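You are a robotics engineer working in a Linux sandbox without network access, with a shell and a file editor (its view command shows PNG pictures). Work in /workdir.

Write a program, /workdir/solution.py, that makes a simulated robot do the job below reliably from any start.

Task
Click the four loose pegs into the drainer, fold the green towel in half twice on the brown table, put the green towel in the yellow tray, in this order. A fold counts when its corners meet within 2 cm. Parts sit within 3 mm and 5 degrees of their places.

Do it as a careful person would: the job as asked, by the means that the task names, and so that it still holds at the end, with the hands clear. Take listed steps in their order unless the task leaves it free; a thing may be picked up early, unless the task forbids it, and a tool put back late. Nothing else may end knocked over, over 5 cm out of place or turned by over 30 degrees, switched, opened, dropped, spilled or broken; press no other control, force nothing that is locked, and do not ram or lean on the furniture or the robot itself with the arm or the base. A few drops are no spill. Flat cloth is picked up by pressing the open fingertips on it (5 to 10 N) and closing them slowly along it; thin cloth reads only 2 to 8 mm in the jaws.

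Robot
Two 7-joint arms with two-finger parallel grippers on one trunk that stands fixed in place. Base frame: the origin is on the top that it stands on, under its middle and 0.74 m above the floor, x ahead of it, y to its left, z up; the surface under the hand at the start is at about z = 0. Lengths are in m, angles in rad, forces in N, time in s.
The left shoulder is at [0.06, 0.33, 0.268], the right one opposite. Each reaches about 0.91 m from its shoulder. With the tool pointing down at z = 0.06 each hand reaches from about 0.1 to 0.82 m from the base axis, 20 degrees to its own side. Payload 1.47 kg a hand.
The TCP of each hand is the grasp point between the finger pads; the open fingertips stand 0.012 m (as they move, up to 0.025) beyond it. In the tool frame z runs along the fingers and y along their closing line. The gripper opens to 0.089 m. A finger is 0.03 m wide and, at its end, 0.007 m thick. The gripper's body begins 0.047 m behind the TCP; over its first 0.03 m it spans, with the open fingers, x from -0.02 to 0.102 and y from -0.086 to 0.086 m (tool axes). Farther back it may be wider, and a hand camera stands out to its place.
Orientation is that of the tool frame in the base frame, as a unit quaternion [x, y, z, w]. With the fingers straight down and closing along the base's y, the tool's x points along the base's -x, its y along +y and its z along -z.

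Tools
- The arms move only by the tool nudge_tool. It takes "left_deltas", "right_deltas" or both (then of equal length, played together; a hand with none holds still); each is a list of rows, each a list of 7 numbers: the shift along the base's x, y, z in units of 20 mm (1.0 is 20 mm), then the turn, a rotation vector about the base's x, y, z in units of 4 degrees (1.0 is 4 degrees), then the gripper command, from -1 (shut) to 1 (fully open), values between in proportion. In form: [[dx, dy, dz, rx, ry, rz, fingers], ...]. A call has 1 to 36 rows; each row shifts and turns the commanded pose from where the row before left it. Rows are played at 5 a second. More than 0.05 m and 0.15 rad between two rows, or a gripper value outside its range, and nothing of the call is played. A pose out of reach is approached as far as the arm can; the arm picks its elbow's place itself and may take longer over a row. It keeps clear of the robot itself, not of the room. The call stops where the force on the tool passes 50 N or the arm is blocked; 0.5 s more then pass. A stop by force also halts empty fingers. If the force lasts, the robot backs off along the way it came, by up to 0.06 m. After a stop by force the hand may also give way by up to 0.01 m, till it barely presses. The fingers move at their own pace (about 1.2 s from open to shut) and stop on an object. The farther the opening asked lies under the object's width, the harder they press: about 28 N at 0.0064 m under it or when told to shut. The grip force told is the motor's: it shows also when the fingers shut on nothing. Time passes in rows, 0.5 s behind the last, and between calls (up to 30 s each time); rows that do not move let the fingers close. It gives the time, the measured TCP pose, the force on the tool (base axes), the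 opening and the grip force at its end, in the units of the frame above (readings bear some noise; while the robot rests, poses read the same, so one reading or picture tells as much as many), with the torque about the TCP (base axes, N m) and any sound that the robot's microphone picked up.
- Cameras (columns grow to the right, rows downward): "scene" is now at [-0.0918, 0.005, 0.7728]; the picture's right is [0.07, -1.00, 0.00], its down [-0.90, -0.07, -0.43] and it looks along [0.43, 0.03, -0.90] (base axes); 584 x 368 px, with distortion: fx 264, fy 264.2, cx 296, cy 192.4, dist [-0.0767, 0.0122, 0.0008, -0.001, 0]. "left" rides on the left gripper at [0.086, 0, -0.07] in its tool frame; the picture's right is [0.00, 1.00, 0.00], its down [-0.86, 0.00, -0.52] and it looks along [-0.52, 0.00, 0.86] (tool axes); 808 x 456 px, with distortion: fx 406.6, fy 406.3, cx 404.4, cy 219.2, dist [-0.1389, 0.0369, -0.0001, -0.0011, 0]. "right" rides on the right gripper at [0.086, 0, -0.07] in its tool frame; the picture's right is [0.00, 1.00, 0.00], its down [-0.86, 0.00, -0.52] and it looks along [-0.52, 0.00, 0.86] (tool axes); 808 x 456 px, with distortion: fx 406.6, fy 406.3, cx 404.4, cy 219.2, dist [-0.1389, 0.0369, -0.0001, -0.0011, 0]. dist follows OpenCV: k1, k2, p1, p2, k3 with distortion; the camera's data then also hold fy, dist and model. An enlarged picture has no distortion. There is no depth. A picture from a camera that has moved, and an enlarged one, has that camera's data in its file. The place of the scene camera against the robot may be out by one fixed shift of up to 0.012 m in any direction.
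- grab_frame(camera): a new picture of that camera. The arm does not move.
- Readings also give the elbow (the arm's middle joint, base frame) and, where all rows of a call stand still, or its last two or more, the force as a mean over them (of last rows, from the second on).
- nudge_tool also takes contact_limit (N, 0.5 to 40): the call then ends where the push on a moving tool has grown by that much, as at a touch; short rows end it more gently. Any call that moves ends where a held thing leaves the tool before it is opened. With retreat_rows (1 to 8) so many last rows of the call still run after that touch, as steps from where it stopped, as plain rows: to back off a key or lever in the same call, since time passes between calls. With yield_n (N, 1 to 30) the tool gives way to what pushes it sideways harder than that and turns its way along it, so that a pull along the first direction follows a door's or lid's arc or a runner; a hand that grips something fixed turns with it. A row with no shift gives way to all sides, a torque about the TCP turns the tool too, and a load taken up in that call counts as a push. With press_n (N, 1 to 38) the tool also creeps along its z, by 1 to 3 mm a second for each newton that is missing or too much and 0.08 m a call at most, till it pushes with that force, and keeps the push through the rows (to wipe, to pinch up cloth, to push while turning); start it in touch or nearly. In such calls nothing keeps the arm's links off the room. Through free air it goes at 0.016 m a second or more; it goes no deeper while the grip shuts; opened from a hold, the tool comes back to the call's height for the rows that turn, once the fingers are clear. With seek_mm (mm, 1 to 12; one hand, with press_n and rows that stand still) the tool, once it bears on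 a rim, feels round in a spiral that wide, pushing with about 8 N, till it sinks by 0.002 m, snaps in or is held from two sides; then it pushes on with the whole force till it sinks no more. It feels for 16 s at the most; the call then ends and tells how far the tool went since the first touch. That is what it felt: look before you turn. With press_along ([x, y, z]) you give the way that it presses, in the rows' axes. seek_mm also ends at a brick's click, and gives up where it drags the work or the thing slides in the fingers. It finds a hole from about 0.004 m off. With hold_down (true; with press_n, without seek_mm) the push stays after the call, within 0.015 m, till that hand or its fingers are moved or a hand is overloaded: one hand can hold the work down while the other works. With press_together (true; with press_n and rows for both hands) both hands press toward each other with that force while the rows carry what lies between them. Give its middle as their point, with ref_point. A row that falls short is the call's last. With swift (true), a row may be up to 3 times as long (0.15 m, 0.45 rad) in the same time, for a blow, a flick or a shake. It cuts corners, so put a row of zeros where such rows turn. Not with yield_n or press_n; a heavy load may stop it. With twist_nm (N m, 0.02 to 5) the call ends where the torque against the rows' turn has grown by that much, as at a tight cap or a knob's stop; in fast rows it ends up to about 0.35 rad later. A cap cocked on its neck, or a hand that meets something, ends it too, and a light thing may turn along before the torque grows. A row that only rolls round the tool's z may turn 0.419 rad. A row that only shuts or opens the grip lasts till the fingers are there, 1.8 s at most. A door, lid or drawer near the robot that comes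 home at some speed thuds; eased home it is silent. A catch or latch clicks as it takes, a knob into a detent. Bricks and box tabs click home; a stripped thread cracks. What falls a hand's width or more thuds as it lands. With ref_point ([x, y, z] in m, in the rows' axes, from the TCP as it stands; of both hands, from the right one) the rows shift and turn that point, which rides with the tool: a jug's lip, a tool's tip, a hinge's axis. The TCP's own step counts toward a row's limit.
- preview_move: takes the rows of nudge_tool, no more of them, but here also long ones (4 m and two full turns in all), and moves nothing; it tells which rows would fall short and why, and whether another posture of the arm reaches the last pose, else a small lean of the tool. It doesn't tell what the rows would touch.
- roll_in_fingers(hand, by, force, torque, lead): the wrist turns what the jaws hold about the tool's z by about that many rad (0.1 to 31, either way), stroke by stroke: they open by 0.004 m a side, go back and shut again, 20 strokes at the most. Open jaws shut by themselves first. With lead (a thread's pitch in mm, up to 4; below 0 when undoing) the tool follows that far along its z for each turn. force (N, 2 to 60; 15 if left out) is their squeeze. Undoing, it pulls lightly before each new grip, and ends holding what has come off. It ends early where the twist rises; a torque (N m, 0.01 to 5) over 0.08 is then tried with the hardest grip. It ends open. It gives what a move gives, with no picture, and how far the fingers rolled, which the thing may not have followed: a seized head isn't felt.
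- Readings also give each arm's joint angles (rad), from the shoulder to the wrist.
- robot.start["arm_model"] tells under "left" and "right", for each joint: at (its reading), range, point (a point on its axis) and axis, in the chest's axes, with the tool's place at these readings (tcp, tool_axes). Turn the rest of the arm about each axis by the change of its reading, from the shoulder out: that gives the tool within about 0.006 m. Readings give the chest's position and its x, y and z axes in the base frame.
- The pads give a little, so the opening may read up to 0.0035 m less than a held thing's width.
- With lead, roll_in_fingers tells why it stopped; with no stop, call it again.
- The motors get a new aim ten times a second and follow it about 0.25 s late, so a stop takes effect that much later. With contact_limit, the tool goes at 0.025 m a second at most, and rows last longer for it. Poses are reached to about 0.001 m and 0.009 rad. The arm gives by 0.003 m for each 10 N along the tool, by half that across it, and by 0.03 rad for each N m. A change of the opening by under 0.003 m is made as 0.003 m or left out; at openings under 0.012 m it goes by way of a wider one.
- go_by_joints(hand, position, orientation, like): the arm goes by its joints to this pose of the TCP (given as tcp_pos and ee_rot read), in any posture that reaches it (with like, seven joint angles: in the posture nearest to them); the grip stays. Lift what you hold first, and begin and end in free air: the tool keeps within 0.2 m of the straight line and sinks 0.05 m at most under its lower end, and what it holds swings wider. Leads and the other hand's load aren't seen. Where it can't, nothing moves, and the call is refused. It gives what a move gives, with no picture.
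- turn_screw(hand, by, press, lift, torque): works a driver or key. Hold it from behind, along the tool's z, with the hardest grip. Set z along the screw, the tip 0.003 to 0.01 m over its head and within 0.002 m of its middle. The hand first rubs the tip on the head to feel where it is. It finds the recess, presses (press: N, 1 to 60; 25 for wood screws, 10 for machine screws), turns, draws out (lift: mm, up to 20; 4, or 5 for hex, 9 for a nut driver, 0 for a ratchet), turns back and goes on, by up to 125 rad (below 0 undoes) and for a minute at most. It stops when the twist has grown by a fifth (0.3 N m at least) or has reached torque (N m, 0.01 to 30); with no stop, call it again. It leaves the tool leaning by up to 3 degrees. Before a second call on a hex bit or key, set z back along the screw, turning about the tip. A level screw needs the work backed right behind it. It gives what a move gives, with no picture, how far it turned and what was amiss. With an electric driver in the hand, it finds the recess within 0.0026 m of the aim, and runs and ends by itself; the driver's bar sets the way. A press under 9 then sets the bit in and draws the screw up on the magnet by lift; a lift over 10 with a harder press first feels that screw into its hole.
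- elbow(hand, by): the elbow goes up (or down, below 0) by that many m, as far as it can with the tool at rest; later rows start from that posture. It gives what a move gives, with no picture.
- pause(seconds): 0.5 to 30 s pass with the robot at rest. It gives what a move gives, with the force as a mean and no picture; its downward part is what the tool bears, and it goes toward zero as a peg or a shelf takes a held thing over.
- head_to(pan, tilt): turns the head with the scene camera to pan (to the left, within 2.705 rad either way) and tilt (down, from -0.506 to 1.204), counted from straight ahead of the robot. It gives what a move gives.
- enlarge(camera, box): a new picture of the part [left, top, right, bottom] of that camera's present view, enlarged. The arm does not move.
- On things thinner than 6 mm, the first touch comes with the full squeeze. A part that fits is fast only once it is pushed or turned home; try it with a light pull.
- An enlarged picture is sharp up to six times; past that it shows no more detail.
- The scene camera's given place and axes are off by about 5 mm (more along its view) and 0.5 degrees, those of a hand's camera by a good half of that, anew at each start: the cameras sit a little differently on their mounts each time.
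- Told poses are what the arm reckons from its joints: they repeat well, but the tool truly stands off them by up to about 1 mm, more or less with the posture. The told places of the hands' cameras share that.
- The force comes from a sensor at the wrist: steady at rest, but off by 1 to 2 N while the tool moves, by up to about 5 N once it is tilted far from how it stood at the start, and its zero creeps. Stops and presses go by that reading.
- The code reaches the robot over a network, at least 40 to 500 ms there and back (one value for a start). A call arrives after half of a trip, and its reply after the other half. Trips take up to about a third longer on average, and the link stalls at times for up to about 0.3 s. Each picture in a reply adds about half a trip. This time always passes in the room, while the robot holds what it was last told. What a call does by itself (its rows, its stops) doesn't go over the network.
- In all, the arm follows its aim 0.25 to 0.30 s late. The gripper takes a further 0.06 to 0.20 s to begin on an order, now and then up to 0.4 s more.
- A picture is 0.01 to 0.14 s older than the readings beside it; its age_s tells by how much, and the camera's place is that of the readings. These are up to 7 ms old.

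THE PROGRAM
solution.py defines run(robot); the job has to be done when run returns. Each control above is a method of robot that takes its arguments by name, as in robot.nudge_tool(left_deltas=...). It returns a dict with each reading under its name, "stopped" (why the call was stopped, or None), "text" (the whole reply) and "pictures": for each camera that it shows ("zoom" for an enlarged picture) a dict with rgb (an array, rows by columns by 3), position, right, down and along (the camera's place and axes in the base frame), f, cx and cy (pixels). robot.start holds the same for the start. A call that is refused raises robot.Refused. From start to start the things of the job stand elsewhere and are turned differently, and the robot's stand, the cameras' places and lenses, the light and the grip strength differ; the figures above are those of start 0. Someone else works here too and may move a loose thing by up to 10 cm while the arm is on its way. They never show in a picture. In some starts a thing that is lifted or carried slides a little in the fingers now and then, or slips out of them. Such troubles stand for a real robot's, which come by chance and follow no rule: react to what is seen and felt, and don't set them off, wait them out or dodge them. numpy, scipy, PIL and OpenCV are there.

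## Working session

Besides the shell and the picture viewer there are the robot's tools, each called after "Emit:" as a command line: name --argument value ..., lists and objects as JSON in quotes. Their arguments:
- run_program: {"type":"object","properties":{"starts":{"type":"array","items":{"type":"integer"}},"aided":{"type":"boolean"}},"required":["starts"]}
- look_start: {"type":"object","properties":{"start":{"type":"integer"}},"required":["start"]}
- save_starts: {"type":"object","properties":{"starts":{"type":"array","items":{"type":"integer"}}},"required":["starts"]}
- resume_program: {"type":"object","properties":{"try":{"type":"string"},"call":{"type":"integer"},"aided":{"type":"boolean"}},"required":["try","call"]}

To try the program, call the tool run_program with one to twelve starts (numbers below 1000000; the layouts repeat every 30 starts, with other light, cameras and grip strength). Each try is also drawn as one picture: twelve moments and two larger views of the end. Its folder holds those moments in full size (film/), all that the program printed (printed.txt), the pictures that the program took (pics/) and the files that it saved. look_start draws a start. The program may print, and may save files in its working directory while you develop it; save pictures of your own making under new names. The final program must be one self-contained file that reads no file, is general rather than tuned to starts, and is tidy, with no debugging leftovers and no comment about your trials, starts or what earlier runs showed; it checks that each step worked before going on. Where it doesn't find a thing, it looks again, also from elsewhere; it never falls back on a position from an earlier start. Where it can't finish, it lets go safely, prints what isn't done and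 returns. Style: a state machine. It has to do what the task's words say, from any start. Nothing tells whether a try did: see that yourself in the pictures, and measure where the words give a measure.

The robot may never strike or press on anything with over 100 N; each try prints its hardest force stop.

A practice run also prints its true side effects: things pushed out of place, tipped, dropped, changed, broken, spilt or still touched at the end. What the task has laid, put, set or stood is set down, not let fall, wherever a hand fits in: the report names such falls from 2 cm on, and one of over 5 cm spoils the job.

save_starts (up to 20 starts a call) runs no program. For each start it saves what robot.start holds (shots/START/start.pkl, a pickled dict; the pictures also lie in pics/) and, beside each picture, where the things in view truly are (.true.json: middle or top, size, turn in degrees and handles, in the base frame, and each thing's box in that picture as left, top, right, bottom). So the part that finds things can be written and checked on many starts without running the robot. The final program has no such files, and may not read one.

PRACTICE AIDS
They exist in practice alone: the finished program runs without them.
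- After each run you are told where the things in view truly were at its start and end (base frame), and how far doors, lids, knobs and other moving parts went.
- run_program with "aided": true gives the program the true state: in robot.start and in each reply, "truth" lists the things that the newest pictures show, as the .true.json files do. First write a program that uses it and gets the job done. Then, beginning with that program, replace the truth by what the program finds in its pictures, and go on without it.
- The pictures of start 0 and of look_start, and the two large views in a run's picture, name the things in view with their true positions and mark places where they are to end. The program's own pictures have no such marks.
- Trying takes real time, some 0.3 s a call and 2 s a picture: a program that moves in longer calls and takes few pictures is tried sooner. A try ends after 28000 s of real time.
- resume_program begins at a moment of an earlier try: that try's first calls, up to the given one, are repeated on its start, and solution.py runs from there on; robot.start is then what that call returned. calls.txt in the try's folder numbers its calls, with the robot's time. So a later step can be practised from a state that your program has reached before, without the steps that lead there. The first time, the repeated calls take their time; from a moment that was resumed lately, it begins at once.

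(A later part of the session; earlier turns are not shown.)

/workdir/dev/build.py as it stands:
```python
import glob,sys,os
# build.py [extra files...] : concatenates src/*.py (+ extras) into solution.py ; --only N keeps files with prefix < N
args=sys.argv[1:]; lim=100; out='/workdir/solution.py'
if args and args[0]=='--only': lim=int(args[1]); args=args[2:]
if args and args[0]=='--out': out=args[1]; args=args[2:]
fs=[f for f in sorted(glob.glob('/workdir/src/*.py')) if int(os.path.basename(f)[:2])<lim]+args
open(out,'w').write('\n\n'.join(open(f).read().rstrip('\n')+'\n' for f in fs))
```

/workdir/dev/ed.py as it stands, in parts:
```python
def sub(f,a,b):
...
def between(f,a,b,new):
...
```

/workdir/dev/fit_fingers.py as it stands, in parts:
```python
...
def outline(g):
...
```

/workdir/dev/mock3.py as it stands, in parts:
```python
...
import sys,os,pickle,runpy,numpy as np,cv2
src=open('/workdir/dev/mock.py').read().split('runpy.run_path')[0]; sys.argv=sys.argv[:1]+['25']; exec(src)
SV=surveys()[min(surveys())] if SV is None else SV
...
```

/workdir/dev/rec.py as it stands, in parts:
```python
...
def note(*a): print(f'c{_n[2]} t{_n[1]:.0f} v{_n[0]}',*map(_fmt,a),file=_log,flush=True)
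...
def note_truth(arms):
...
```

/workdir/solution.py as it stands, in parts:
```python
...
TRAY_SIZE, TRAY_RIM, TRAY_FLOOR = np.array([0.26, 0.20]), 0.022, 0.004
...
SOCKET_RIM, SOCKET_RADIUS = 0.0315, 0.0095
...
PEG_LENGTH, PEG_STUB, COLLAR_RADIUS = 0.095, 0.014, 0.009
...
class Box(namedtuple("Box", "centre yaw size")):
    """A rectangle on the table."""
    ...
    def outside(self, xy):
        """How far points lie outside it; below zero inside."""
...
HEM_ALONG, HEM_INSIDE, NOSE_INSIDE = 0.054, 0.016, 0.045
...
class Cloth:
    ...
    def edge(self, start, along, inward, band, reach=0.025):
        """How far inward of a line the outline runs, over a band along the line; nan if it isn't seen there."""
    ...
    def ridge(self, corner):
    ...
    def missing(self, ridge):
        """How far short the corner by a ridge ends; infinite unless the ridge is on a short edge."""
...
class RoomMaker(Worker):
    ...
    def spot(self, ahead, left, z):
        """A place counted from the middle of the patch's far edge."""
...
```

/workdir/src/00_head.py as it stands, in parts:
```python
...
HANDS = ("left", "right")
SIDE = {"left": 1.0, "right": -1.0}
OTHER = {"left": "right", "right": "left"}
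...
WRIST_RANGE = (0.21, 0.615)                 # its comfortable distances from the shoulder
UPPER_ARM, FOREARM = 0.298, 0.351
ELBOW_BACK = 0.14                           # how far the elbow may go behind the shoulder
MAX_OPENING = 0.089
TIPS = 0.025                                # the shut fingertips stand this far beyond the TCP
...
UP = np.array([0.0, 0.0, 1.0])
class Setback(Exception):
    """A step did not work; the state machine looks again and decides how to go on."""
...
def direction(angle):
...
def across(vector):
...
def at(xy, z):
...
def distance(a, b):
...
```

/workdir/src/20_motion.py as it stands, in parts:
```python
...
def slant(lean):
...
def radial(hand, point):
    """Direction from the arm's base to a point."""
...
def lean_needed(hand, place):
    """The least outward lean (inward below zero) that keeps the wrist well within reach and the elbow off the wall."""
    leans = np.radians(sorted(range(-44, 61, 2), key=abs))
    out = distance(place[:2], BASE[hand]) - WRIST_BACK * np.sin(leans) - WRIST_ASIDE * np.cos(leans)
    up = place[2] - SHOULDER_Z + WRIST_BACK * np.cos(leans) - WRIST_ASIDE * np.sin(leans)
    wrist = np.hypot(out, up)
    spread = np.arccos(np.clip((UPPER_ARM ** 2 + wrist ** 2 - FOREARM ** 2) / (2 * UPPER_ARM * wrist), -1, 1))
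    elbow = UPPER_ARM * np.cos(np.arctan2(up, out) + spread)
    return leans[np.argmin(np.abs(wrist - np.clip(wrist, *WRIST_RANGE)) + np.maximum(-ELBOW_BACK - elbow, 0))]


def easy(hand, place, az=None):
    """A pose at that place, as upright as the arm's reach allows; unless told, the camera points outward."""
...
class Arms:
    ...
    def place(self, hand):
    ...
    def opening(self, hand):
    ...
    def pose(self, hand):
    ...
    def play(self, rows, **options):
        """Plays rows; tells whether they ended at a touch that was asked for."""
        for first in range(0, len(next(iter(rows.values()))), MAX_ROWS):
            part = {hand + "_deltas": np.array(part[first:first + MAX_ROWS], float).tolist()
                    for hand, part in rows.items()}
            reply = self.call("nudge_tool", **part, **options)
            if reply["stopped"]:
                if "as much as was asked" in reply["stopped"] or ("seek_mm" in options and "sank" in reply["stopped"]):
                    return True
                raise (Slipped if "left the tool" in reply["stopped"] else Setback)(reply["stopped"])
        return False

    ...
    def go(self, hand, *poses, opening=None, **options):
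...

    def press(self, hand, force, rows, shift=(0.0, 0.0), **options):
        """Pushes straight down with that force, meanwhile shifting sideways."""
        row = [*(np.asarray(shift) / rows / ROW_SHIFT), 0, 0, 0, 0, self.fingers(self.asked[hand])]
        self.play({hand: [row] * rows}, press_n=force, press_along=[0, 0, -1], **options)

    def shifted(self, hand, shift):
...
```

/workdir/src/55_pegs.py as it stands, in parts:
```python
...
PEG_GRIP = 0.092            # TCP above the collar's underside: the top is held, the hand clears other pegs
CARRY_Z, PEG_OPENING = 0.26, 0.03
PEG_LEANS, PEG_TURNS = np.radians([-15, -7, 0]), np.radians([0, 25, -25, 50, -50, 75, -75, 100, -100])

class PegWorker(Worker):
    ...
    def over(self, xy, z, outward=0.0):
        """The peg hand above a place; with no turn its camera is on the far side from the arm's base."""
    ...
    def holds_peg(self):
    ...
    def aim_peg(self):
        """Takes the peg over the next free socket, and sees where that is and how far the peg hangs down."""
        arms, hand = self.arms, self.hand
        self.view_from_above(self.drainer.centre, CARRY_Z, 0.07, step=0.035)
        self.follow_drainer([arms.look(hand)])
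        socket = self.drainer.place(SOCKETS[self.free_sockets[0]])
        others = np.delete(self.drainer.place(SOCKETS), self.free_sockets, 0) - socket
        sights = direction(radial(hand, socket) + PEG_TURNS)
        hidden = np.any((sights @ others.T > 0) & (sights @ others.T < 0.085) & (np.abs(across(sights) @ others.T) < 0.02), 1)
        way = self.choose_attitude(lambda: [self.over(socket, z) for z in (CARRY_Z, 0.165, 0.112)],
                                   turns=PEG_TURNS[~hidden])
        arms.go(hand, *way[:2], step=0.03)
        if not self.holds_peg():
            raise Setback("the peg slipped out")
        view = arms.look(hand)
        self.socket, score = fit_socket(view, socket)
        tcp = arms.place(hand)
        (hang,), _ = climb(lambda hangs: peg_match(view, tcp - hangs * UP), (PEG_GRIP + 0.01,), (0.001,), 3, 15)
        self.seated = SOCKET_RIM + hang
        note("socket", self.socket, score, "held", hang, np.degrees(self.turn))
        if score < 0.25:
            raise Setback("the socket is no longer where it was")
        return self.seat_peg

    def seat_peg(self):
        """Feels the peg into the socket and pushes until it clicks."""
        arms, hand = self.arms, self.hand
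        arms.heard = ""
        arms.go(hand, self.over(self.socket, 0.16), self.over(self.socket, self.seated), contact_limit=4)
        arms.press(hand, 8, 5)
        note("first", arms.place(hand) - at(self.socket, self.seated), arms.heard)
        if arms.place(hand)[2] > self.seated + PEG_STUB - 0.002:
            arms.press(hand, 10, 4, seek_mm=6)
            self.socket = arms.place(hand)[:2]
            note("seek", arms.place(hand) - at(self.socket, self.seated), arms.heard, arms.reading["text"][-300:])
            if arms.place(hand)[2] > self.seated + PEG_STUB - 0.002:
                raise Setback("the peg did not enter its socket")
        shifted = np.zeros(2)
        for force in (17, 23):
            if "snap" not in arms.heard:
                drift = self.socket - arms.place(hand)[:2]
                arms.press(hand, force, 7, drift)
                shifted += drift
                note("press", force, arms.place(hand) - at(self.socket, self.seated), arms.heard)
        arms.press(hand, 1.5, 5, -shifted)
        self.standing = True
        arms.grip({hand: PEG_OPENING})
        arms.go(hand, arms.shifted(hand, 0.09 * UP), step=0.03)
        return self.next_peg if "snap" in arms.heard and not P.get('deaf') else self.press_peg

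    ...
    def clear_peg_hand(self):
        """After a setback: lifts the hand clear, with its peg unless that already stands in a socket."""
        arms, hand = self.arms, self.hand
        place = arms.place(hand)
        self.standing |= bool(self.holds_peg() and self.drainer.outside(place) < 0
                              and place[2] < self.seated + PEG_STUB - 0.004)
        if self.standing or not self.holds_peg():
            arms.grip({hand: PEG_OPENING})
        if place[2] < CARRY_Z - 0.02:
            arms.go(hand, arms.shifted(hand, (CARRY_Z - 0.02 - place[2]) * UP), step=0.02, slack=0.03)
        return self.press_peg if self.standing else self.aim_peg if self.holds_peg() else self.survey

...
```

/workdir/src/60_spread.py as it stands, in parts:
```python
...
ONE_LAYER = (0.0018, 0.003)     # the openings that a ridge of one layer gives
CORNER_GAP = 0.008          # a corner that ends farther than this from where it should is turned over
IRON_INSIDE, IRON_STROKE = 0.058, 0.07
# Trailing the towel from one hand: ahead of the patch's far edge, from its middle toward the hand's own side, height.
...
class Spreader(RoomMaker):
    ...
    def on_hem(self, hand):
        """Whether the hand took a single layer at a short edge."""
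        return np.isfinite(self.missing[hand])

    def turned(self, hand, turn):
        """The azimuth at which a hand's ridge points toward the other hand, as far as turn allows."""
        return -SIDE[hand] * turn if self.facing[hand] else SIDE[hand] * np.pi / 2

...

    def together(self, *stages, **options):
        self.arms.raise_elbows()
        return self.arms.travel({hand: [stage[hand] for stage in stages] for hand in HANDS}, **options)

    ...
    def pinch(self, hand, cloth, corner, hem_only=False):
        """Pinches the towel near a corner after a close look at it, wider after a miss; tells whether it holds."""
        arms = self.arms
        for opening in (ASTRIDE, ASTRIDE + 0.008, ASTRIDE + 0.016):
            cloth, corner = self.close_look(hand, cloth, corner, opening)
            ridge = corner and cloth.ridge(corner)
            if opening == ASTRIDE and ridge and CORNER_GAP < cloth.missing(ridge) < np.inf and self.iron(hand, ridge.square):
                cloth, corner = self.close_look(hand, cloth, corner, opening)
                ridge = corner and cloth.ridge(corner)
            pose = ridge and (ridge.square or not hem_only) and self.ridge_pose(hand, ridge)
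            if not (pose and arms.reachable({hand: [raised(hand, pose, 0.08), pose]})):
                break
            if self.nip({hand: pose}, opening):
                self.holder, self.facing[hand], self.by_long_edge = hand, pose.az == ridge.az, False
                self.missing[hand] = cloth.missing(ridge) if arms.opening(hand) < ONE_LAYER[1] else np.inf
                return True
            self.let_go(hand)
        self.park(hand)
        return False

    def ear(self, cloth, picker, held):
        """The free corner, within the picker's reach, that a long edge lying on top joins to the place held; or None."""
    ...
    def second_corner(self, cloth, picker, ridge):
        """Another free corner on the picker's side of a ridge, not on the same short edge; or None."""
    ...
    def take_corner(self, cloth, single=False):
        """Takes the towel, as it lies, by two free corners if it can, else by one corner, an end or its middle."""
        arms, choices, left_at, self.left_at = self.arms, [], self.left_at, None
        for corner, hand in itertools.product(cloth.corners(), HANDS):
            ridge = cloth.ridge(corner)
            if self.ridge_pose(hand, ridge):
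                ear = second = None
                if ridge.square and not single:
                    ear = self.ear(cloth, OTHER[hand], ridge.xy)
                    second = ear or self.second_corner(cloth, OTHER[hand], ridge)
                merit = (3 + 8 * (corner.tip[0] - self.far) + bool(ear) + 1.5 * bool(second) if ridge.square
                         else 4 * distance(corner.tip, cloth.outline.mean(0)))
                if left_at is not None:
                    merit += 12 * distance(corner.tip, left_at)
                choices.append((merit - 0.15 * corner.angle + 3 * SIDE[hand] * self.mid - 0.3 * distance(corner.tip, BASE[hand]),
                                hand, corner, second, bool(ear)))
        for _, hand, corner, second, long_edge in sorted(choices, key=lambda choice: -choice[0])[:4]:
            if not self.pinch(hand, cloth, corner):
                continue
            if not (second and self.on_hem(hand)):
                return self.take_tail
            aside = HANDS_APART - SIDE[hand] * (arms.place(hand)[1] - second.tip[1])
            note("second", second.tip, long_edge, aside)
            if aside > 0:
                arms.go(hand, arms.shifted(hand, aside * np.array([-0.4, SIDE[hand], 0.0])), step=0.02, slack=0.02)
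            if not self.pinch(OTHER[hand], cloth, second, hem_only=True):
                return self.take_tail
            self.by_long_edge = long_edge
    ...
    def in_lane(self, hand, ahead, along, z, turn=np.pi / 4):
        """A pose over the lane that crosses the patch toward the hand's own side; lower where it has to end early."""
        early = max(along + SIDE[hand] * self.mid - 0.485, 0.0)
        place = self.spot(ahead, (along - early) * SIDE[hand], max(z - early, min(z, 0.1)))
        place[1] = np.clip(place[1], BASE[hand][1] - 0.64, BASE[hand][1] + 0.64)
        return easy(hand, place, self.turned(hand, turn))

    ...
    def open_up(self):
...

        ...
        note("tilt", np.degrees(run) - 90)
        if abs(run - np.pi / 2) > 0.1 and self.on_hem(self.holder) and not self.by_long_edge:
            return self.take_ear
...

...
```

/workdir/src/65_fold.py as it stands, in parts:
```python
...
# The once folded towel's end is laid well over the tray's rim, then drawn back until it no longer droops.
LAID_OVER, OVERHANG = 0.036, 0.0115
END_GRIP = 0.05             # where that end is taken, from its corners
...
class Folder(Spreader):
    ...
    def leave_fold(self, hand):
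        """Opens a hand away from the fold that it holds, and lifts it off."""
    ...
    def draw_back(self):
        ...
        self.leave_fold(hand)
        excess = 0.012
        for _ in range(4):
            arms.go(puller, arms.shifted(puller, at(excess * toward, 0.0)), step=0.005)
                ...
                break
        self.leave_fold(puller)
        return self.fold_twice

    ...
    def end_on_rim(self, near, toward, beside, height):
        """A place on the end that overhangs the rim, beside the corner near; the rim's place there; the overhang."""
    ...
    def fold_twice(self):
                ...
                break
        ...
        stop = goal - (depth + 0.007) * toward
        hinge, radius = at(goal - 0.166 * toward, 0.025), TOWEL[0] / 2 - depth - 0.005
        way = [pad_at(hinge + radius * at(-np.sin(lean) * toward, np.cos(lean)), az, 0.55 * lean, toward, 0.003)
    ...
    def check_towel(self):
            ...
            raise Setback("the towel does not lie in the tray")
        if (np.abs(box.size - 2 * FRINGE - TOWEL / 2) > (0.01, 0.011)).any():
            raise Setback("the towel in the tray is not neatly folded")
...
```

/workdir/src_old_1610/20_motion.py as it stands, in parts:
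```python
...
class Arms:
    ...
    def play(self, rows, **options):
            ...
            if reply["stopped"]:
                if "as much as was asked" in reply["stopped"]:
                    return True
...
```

View /workdir/view/a.png

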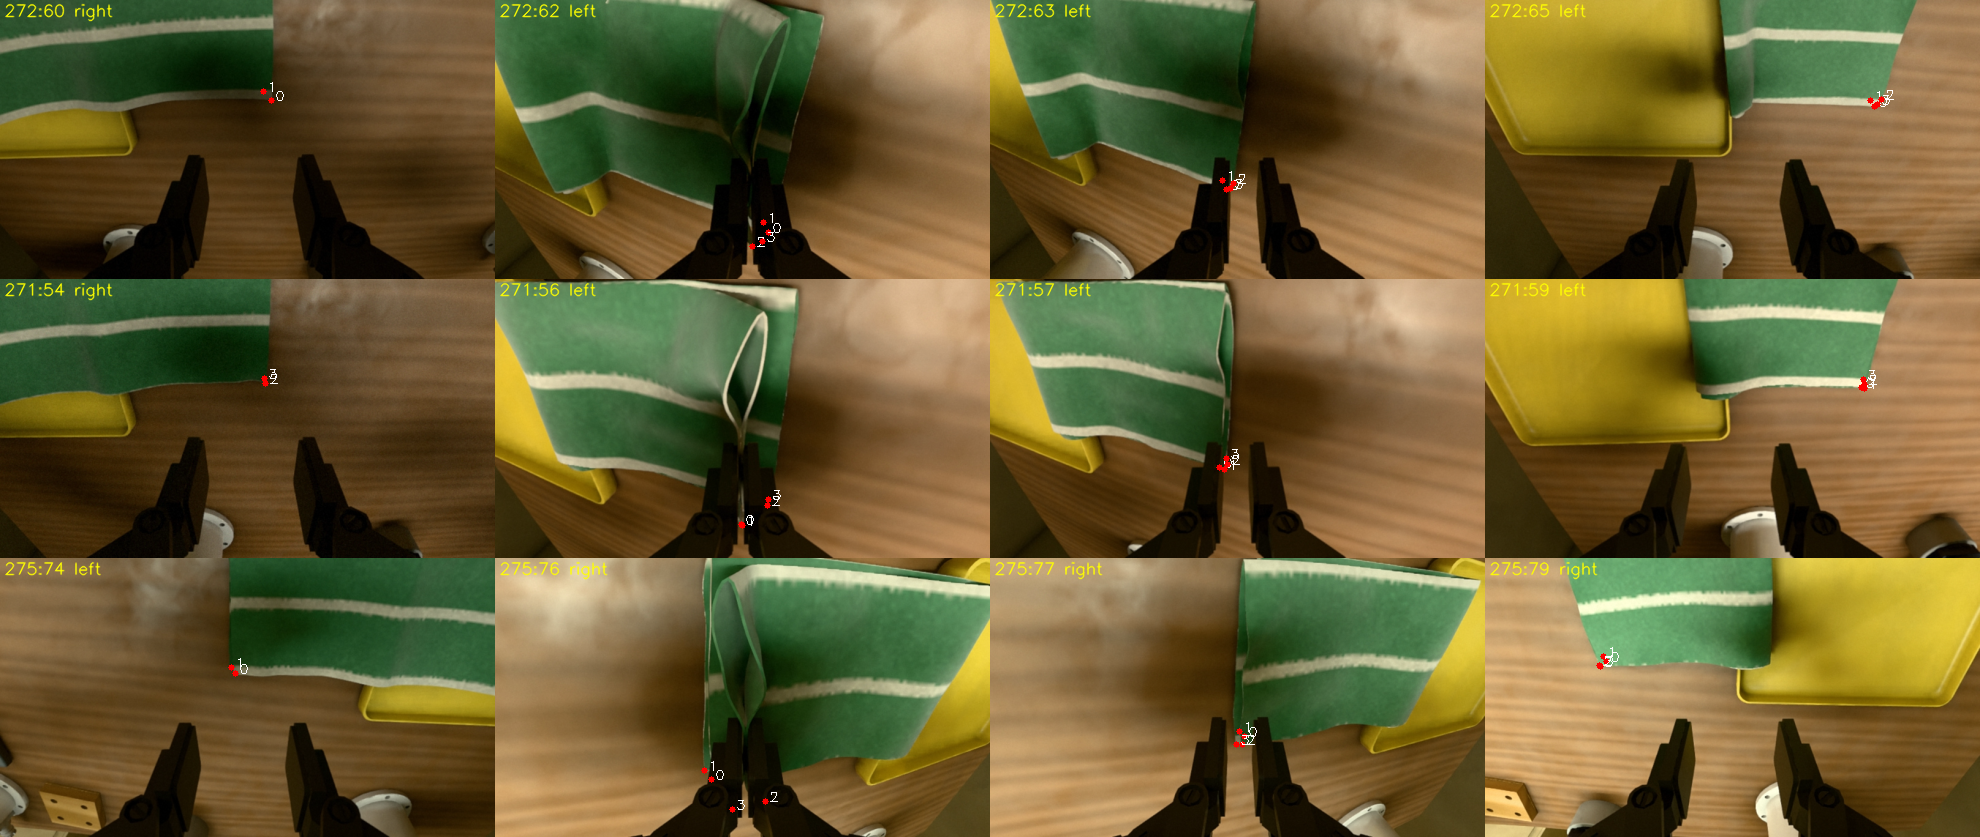

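```bash
cd /workdir; cp -r src src_old_1830
cat > /tmp/e.py <<'E'
import sys; sys.path.insert(0,'/workdir/dev')
from ed import *
sub('src/00_head.py','''ELBOW_BACK = 0.14                           # how far the elbow may go behind the shoulder''',
'''ELBOW_BACK, ELBOW_ASIDE = 0.14, 0.06        # how far the elbow may go behind the shoulder, and outside it''')
sub('src/20_motion.py','''    elbow = UPPER_ARM * np.cos(np.arctan2(up, out) + spread)
    return leans[np.argmin(np.abs(wrist - np.clip(wrist, *WRIST_RANGE)) + np.maximum(-ELBOW_BACK - elbow, 0))]''',
'''    back = -UPPER_ARM * np.cos(np.arctan2(up, out) + spread)
    allowed = ELBOW_ASIDE / max(-SIDE[hand] * np.sin(radial(hand, place)), ELBOW_ASIDE / ELBOW_BACK)
    return leans[np.argmin(np.abs(wrist - np.clip(wrist, *WRIST_RANGE)) + np.maximum(back - allowed, 0))]''')
sub('src/20_motion.py','''and the elbow off the wall."""''','''and the elbow off walls."""''')
sub('src/20_motion.py','''                if "as much as was asked" in reply["stopped"] or ("seek_mm" in options and "sank" in reply["stopped"]):''',
'''                if "as much as was asked" in reply["stopped"]:''')
sub('src/20_motion.py','''    def press(self, hand, force, rows, shift=(0.0, 0.0), **options):''','''    def press(self, hand, force, rows, shift=(0.0, 0.0)):''')
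sub('src/20_motion.py','''press_n=force, press_along=[0, 0, -1], **options)''','''press_n=force, press_along=[0, 0, -1])''')
# pegs
sub('src/55_pegs.py','''PEG_LEANS, PEG_TURNS =''','''PEG_ENTERED = 0.010         # a peg that stands less than this above its seat is in the socket, not on its rim
PEG_TAPS = 0.003 * np.array([(0, 0), (1, 0), (-1, 0), (0, 1), (0, -1), (2, 0), (-2, 0), (1, 1), (1, -1), (-1, 1), (-1, -1)])
PEG_LEANS, PEG_TURNS =''')
sub('src/55_pegs.py','''self.seated = SOCKET_RIM + hang''','''self.seated = SOCKET_RIM + max(hang, PEG_GRIP)''')
between('src/55_pegs.py','''    def seat_peg(self):''','''        shifted = np.zeros(2)''','''    def enter_socket(self):
        """Taps the peg's tip down where the socket was seen, and round there, until it sinks in."""
        arms, hand = self.arms, self.hand
        for xy in Box(self.socket, radial(hand, self.socket) + self.turn, None).place(PEG_TAPS):
            arms.go(hand, self.over(xy, self.seated + 0.028), self.over(xy, self.seated), contact_limit=4)
            arms.press(hand, 8, 5)
            note("tap", arms.place(hand) - at(self.socket, self.seated), arms.heard)
            if arms.place(hand)[2] < self.seated + PEG_ENTERED:
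                self.socket = xy
                return self.seat_peg
            arms.go(hand, arms.shifted(hand, 0.018 * UP), step=0.01, slack=0.02)
            if not self.holds_peg():
                break
        raise Setback("the peg did not enter its socket")

    def seat_peg(self):
        """Pushes the peg until it clicks."""
        arms, hand = self.arms, self.hand
''')
sub('src/55_pegs.py','''            raise Setback("the socket is no longer where it was")
        return self.seat_peg''','''            raise Setback("the socket is no longer where it was")
        arms.heard = ""
        return self.enter_socket''')
sub('src/55_pegs.py','''        self.standing |= bool(self.holds_peg() and self.drainer.outside(place) < 0
                              and place[2] < self.seated + PEG_STUB - 0.004)''','''        self.standing |= bool(self.holds_peg() and self.drainer.outside(place) < 0 and place[2] < self.seated + PEG_ENTERED)''')
# spreading
sub('src/60_spread.py','''IRON_INSIDE,''','''NOSE_TURN = np.radians(40)  # between a long edge and a ridge that points at its corner
IRON_INSIDE,''')
sub('src/60_spread.py','''        """Whether the hand took a single layer at a short edge."""''','''        """Whether the hand took the towel at a short edge."""''')
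between('src/60_spread.py','''    def turned(self, hand, turn):''','''    def together(self''','''    def turned(self, hand, place, turn, slant=0.0):
        """The hand at a place, its ridge pointing toward the other hand as far as turn allows, and back by slant."""
        az = -SIDE[hand] * (slant + (turn if self.facing[hand] else -np.pi / 2))
        return easy(hand, place, np.clip(az, *(radial(hand, place) + np.radians([-155, 155]))))

    def abreast(self, ahead, span, z):
        """Both hands side by side, turned toward each other as far as there is room between them."""
        share, ahead = np.interp(span, (0.17, 0.26), (0, 1)), min(ahead, 0.52 - self.far)
        poses = {hand: self.turned(hand, self.spot(ahead, SIDE[hand] * span / 2, z), share * np.pi / 2,
                                   share * NOSE_TURN * (self.by_long_edge and not self.on_hem(hand))) for hand in HANDS}
        return {hand: pose._replace(p=pose.p - at(TIPS * pose.lean, 0.0)) for hand, pose in poses.items()}

''')
sub('src/60_spread.py','''        return easy(hand, place, self.turned(hand, turn))''','''        return self.turned(hand, place, turn)''')
sub('src/60_spread.py','''                self.missing[hand] = cloth.missing(ridge) if arms.opening(hand) < ONE_LAYER[1] else np.inf''',
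'''                self.missing[hand] = cloth.missing(ridge) + HEM_ALONG * (arms.opening(hand) > ONE_LAYER[1])''')
between('src/60_spread.py','''                ear = second = None''','''                if left_at is not None:''','''                ear = None if single else self.ear(cloth, OTHER[hand], ridge.xy)
                second = ear or (self.second_corner(cloth, OTHER[hand], ridge) if ridge.square and not single else None)
                if ridge.square:
                    outward = SIDE[hand] * across(direction(ridge.az)) @ (corner.tip - ridge.xy) > 0
                    merit = 3 + 8 * (corner.tip[0] - self.far) + (2.5 if ear else 1.5 if second else 0.6 * outward)
                else:
                    merit = 4.3 if ear else 4 * distance(corner.tip, cloth.outline.mean(0))
''')
sub('src/60_spread.py','''            if not (second and self.on_hem(hand)):''','''            if not (long_edge or second and self.on_hem(hand)):''')
sub('src/60_spread.py','''abs(run - np.pi / 2) > 0.1 and self.on_hem(self.holder) and not''','''abs(run - np.pi / 2) > 0.1 and not''')
# folding
sub('src/65_fold.py','''LAID_OVER, OVERHANG = 0.036, 0.0115''','''LAID_OVER, OVERHANG = 0.036, 0.0205''')
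between('src/65_fold.py','''        excess = 0.012
''','''        self.leave_fold(puller)''','''        for pull in (0.012, 0.003, 0.003, 0.004, 0.006):
            arms.go(puller, arms.shifted(puller, at(pull * toward, 0.0)), step=0.005)
            overhang = self.end_on_rim(corner, toward, END_GRIP, TRAY_RIM + 0.003)[2]
            note_truth(arms)
            if overhang < OVERHANG:
                break
''')
sub('src/65_fold.py','''at(goal - 0.166 * toward, 0.025)''','''at(rim - 0.016 * toward, 0.025)''')
sub('src/65_fold.py','''> (0.01, 0.011)).any():''','''> (0.012, 0.02)).any():''')
E
python /tmp/e.py; grep -n "PEG_STUB" src/*; python dev/build.py dev/rec.py dev/x_cloth.py; echo "DEAF=0.2; TIME_LIMIT=760" >> solution.py; python dev/mock3.py 2>&1 | tail -20
```

```text
src/30_things.py:9:PEG_LENGTH, PEG_STUB, COLLAR_RADIUS = 0.095, 0.014, 0.009
c191 t0 v29 elbow right 0.08292 [0.025,-0.2409,0.5501] [0.025,-0.2409,0.5501] [0.,0.,0.]
c193 t0 v29 elbow right 0.08292 [0.025,-0.2409,0.5501] [0.025,-0.2409,0.5501] [0.,0.,0.]
c200 t0 v31 corner right ([0.2575,-0.2285] 1.238 1.66) ([0.3009,-0.19] 2.032) 0.0008716 
c210 t0 v31 nipped (right) (0.012 0.007 0.007) w (0.002) ([0.3009,-0.19,0.016])
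c211 t0 v31 elbow right 0.09462 [0.025,-0.2409,0.5501] [0.025,-0.2409,0.5501] [0.,0.,0.]
c214 t0 v31 elbow right 0.09377 [0.025,-0.2409,0.5501] [0.025,-0.2409,0.5501] [0.,0.,0.]
c216 t0 v31 stretch 0.42 (0.002 0.002) {left:True right:True} {left:0.0007027 right:0.0008716}
c217 t0 v31 elbow right 0.09573 [0.025,-0.2409,0.5501] [0.025,-0.2409,0.5501] [0.,0.,0.]
c220 t0 v31 elbow right 0.09524 [0.025,-0.2409,0.5501] [0.025,-0.2409,0.5501] [0.,0.,0.]
c224 t0 v32 tilt 25.67
c226 t0 v32 elbow right 0.09249 [0.025,-0.2409,0.5501] [0.025,-0.2409,0.5501] [0.,0.,0.]
c230 t0 v33 ear right [0.2575,-0.2275] 0.402 0.8266 0.3076 
c234 t0 v33 elbow right 0.09324 [0.025,-0.2409,0.5501] [0.025,-0.2409,0.5501] [0.,0.,0.]
c250 t0 v35 nipped (left) (0.012 0.007 0.007) w (0.002) ([0.3017,-0.003,0.016])
c255 t0 v35 elbow right 0.08292 [0.025,-0.2409,0.5501] [0.025,-0.2409,0.5501] [0.,0.,0.]
c259 t0 v36 tray now [-0.0099,-0.0011] 0
c261 t0 v36 press 17 [0.,0.,0.136] 
c262 t0 v36 press 23 [0.,0.,0.136] 
c268 t0 v37 standing [0.1948,-0.3052] 0
```

```bash
cd /workdir; python dev/mock3.py 2>&1 | grep -i -A12 "traceback" | head -40; python dev/mock3.py 2>&1 | grep -v "elbow" | head -30 | cut -c1-160; cat dev/mock3.py | tail -30; sed -i 's/PEG_LENGTH, PEG_STUB, COLLAR_RADIUS = 0.095, 0.014, 0.009/PEG_LENGTH, COLLAR_RADIUS = 0.095, 0.009/' src/30_things.py
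```

```text
make_room
size_up
open_up
size_up
fold_once
draw_back
fold_twice
the folded towel's end was not found
carry
check_towel
towel_done
size_up open_up
take_tail open_up
open_up take_ear
take_ear size_up
put_down make_room
take_middle take_tail
give_up None
seat_peg press_peg
press_peg the peg does not stand in its socket
clear_peg_hand survey
put_peg_back None
next_peg fetch_peg
501] [0.,0.,0.]
c57 t0 v9 edge ([0.4385,0.0042] 1.601 [0.3771,0.3767]) 0.105 {left:0 right:0}
c60 t0 v10 tray now [0.,-0.005] -0.002593
c63 t0 v11 far corner left [0.4304,0.1889] (0 )
c63 t0 v11 end left [0.4304,0.1889] stripe 0.141 depth 0.276 inside -0.00246
c67 t0 v12 far corner right [0.4416,-0.1808] (0 )
c67 t0 v12 end right [0.4416,-0.1808] stripe 0.141 depth 0.276 inside -0.002406
src=open('/workdir/dev/mock.py').read().split('runpy.run_path')[0]; sys.argv=sys.argv[:1]+['25']; exec(src)
SV=surveys()[min(surveys())] if SV is None else SV
g=runpy.run_path('/workdir/solution.py'); globals().update({k:g[k] for k in('Box','View','CAMERA_AXES','CAMERA_PLACE','TRAY_SIZE')})
W=dict(towel=Box(np.array([.30,0.]),np.pi/2+.03,np.array([.375,.277])),tray=Box(np.array([.345,.365]),np.pi/2,TRAY_SIZE))
def render(p):
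    v=View(p); px=np.stack(np.meshgrid(np.arange(v.size[0]),np.arange(v.size[1])),-1); im=np.zeros(v.rgb.shape,np.uint8)+np.uint8((170,125,85))
    im[W['tray'].outside(v.on_level(px,.022))<0]=(215,195,50); xy=v.on_level(px,.002); t=W['towel']; m=t.outside(xy)<0; im[m]=(50,130,80)
    im[m&(((t.local(xy)[...,1]+t.size[1]/2-.0025)%.068)<.010)]=(200,205,195); return dict(p,rgb=im)
class R2(Robot):
    def grab_frame(s,camera):
        p=dict(Robot.grab_frame(s,camera)['pictures'][camera])
        if camera!='scene':
            r=R.from_quat(s.r[camera+'_ee_rot']); p['position']=s.r[camera+'_tcp_pos']+r.apply(CAMERA_PLACE); p['right'],p['down'],p['along']=r.apply(CAMERA_AXES)
        return dict(pictures={camera:render(p)})
j=g['Dev'](R2()); j.table=Box(np.array([.115,0.]),0.,g['TABLE_SIZE']); j.tray=W['tray']; j.drainer=Box(np.array([.175,-.3]),0.,g['PLATE_SIZE']); j.block=Box(np.array([.38,-.35]),0.,g['BLOCK_SIZE']); j.head_view=j.arms.look('scene')
st=j.make_room; W['tray']=Box(np.array([.343,.36]),np.pi/2,TRAY_SIZE); j.tray=W['tray']
for k in range(10):
    print(st.__name__)
    if st.__name__=='draw_back': W['towel']=Box(np.array([.37,.057]),np.pi/2,np.array([.375,.141]))
    if st.__name__=='carry': W['towel']=Box(np.array([.335,.158]),np.pi/2,np.array([.185,.141]))
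    if st.__name__=='check_towel': W['towel']=Box(W['tray'].centre,np.pi/2,np.array([.185,.141]))
    try: st=st()
    except g['Setback'] as e: print(e); st={'fold_twice':j.carry,'carry':j.check_towel}.get(st.__name__)
    if st is None: break
W['towel']=Box(np.array([.30,0.]),np.pi/2+.45,np.array([.375,.277])); j.socket=j.peg_from=np.array([.2,-.3]); j.seated=.124; j.free_sockets=[1,2]; j.hand='right'
def take_middle(): return j.take_middle(j.find_towel())
for st in (j.size_up,j.take_tail,j.open_up,j.take_ear,j.put_down,take_middle,j.give_up,j.seat_peg,j.press_peg,j.clear_peg_hand,j.put_peg_back,j.next_peg):
    try: print(st.__name__,getattr(st(),'__name__',None))
    except g['Setback'] as e: print(st.__name__,e)
print(open('log.txt').read()[-3800:])
```

```bash
cd /workdir; sed -i 's/j.give_up,j.seat_peg/j.give_up,j.enter_socket,j.seat_peg/' dev/mock3.py; python dev/build.py dev/rec.py dev/x_cloth.py; echo "DEAF=0.2; TIME_LIMIT=760" >> solution.py; python dev/mock3.py 2>&1 | grep -i "traceback\|enter_socket\|seat_peg\| tap "
```

```text
enter_socket seat_peg
seat_peg press_peg
c262 t0 v36 tap [0.,0.,0.] 
```

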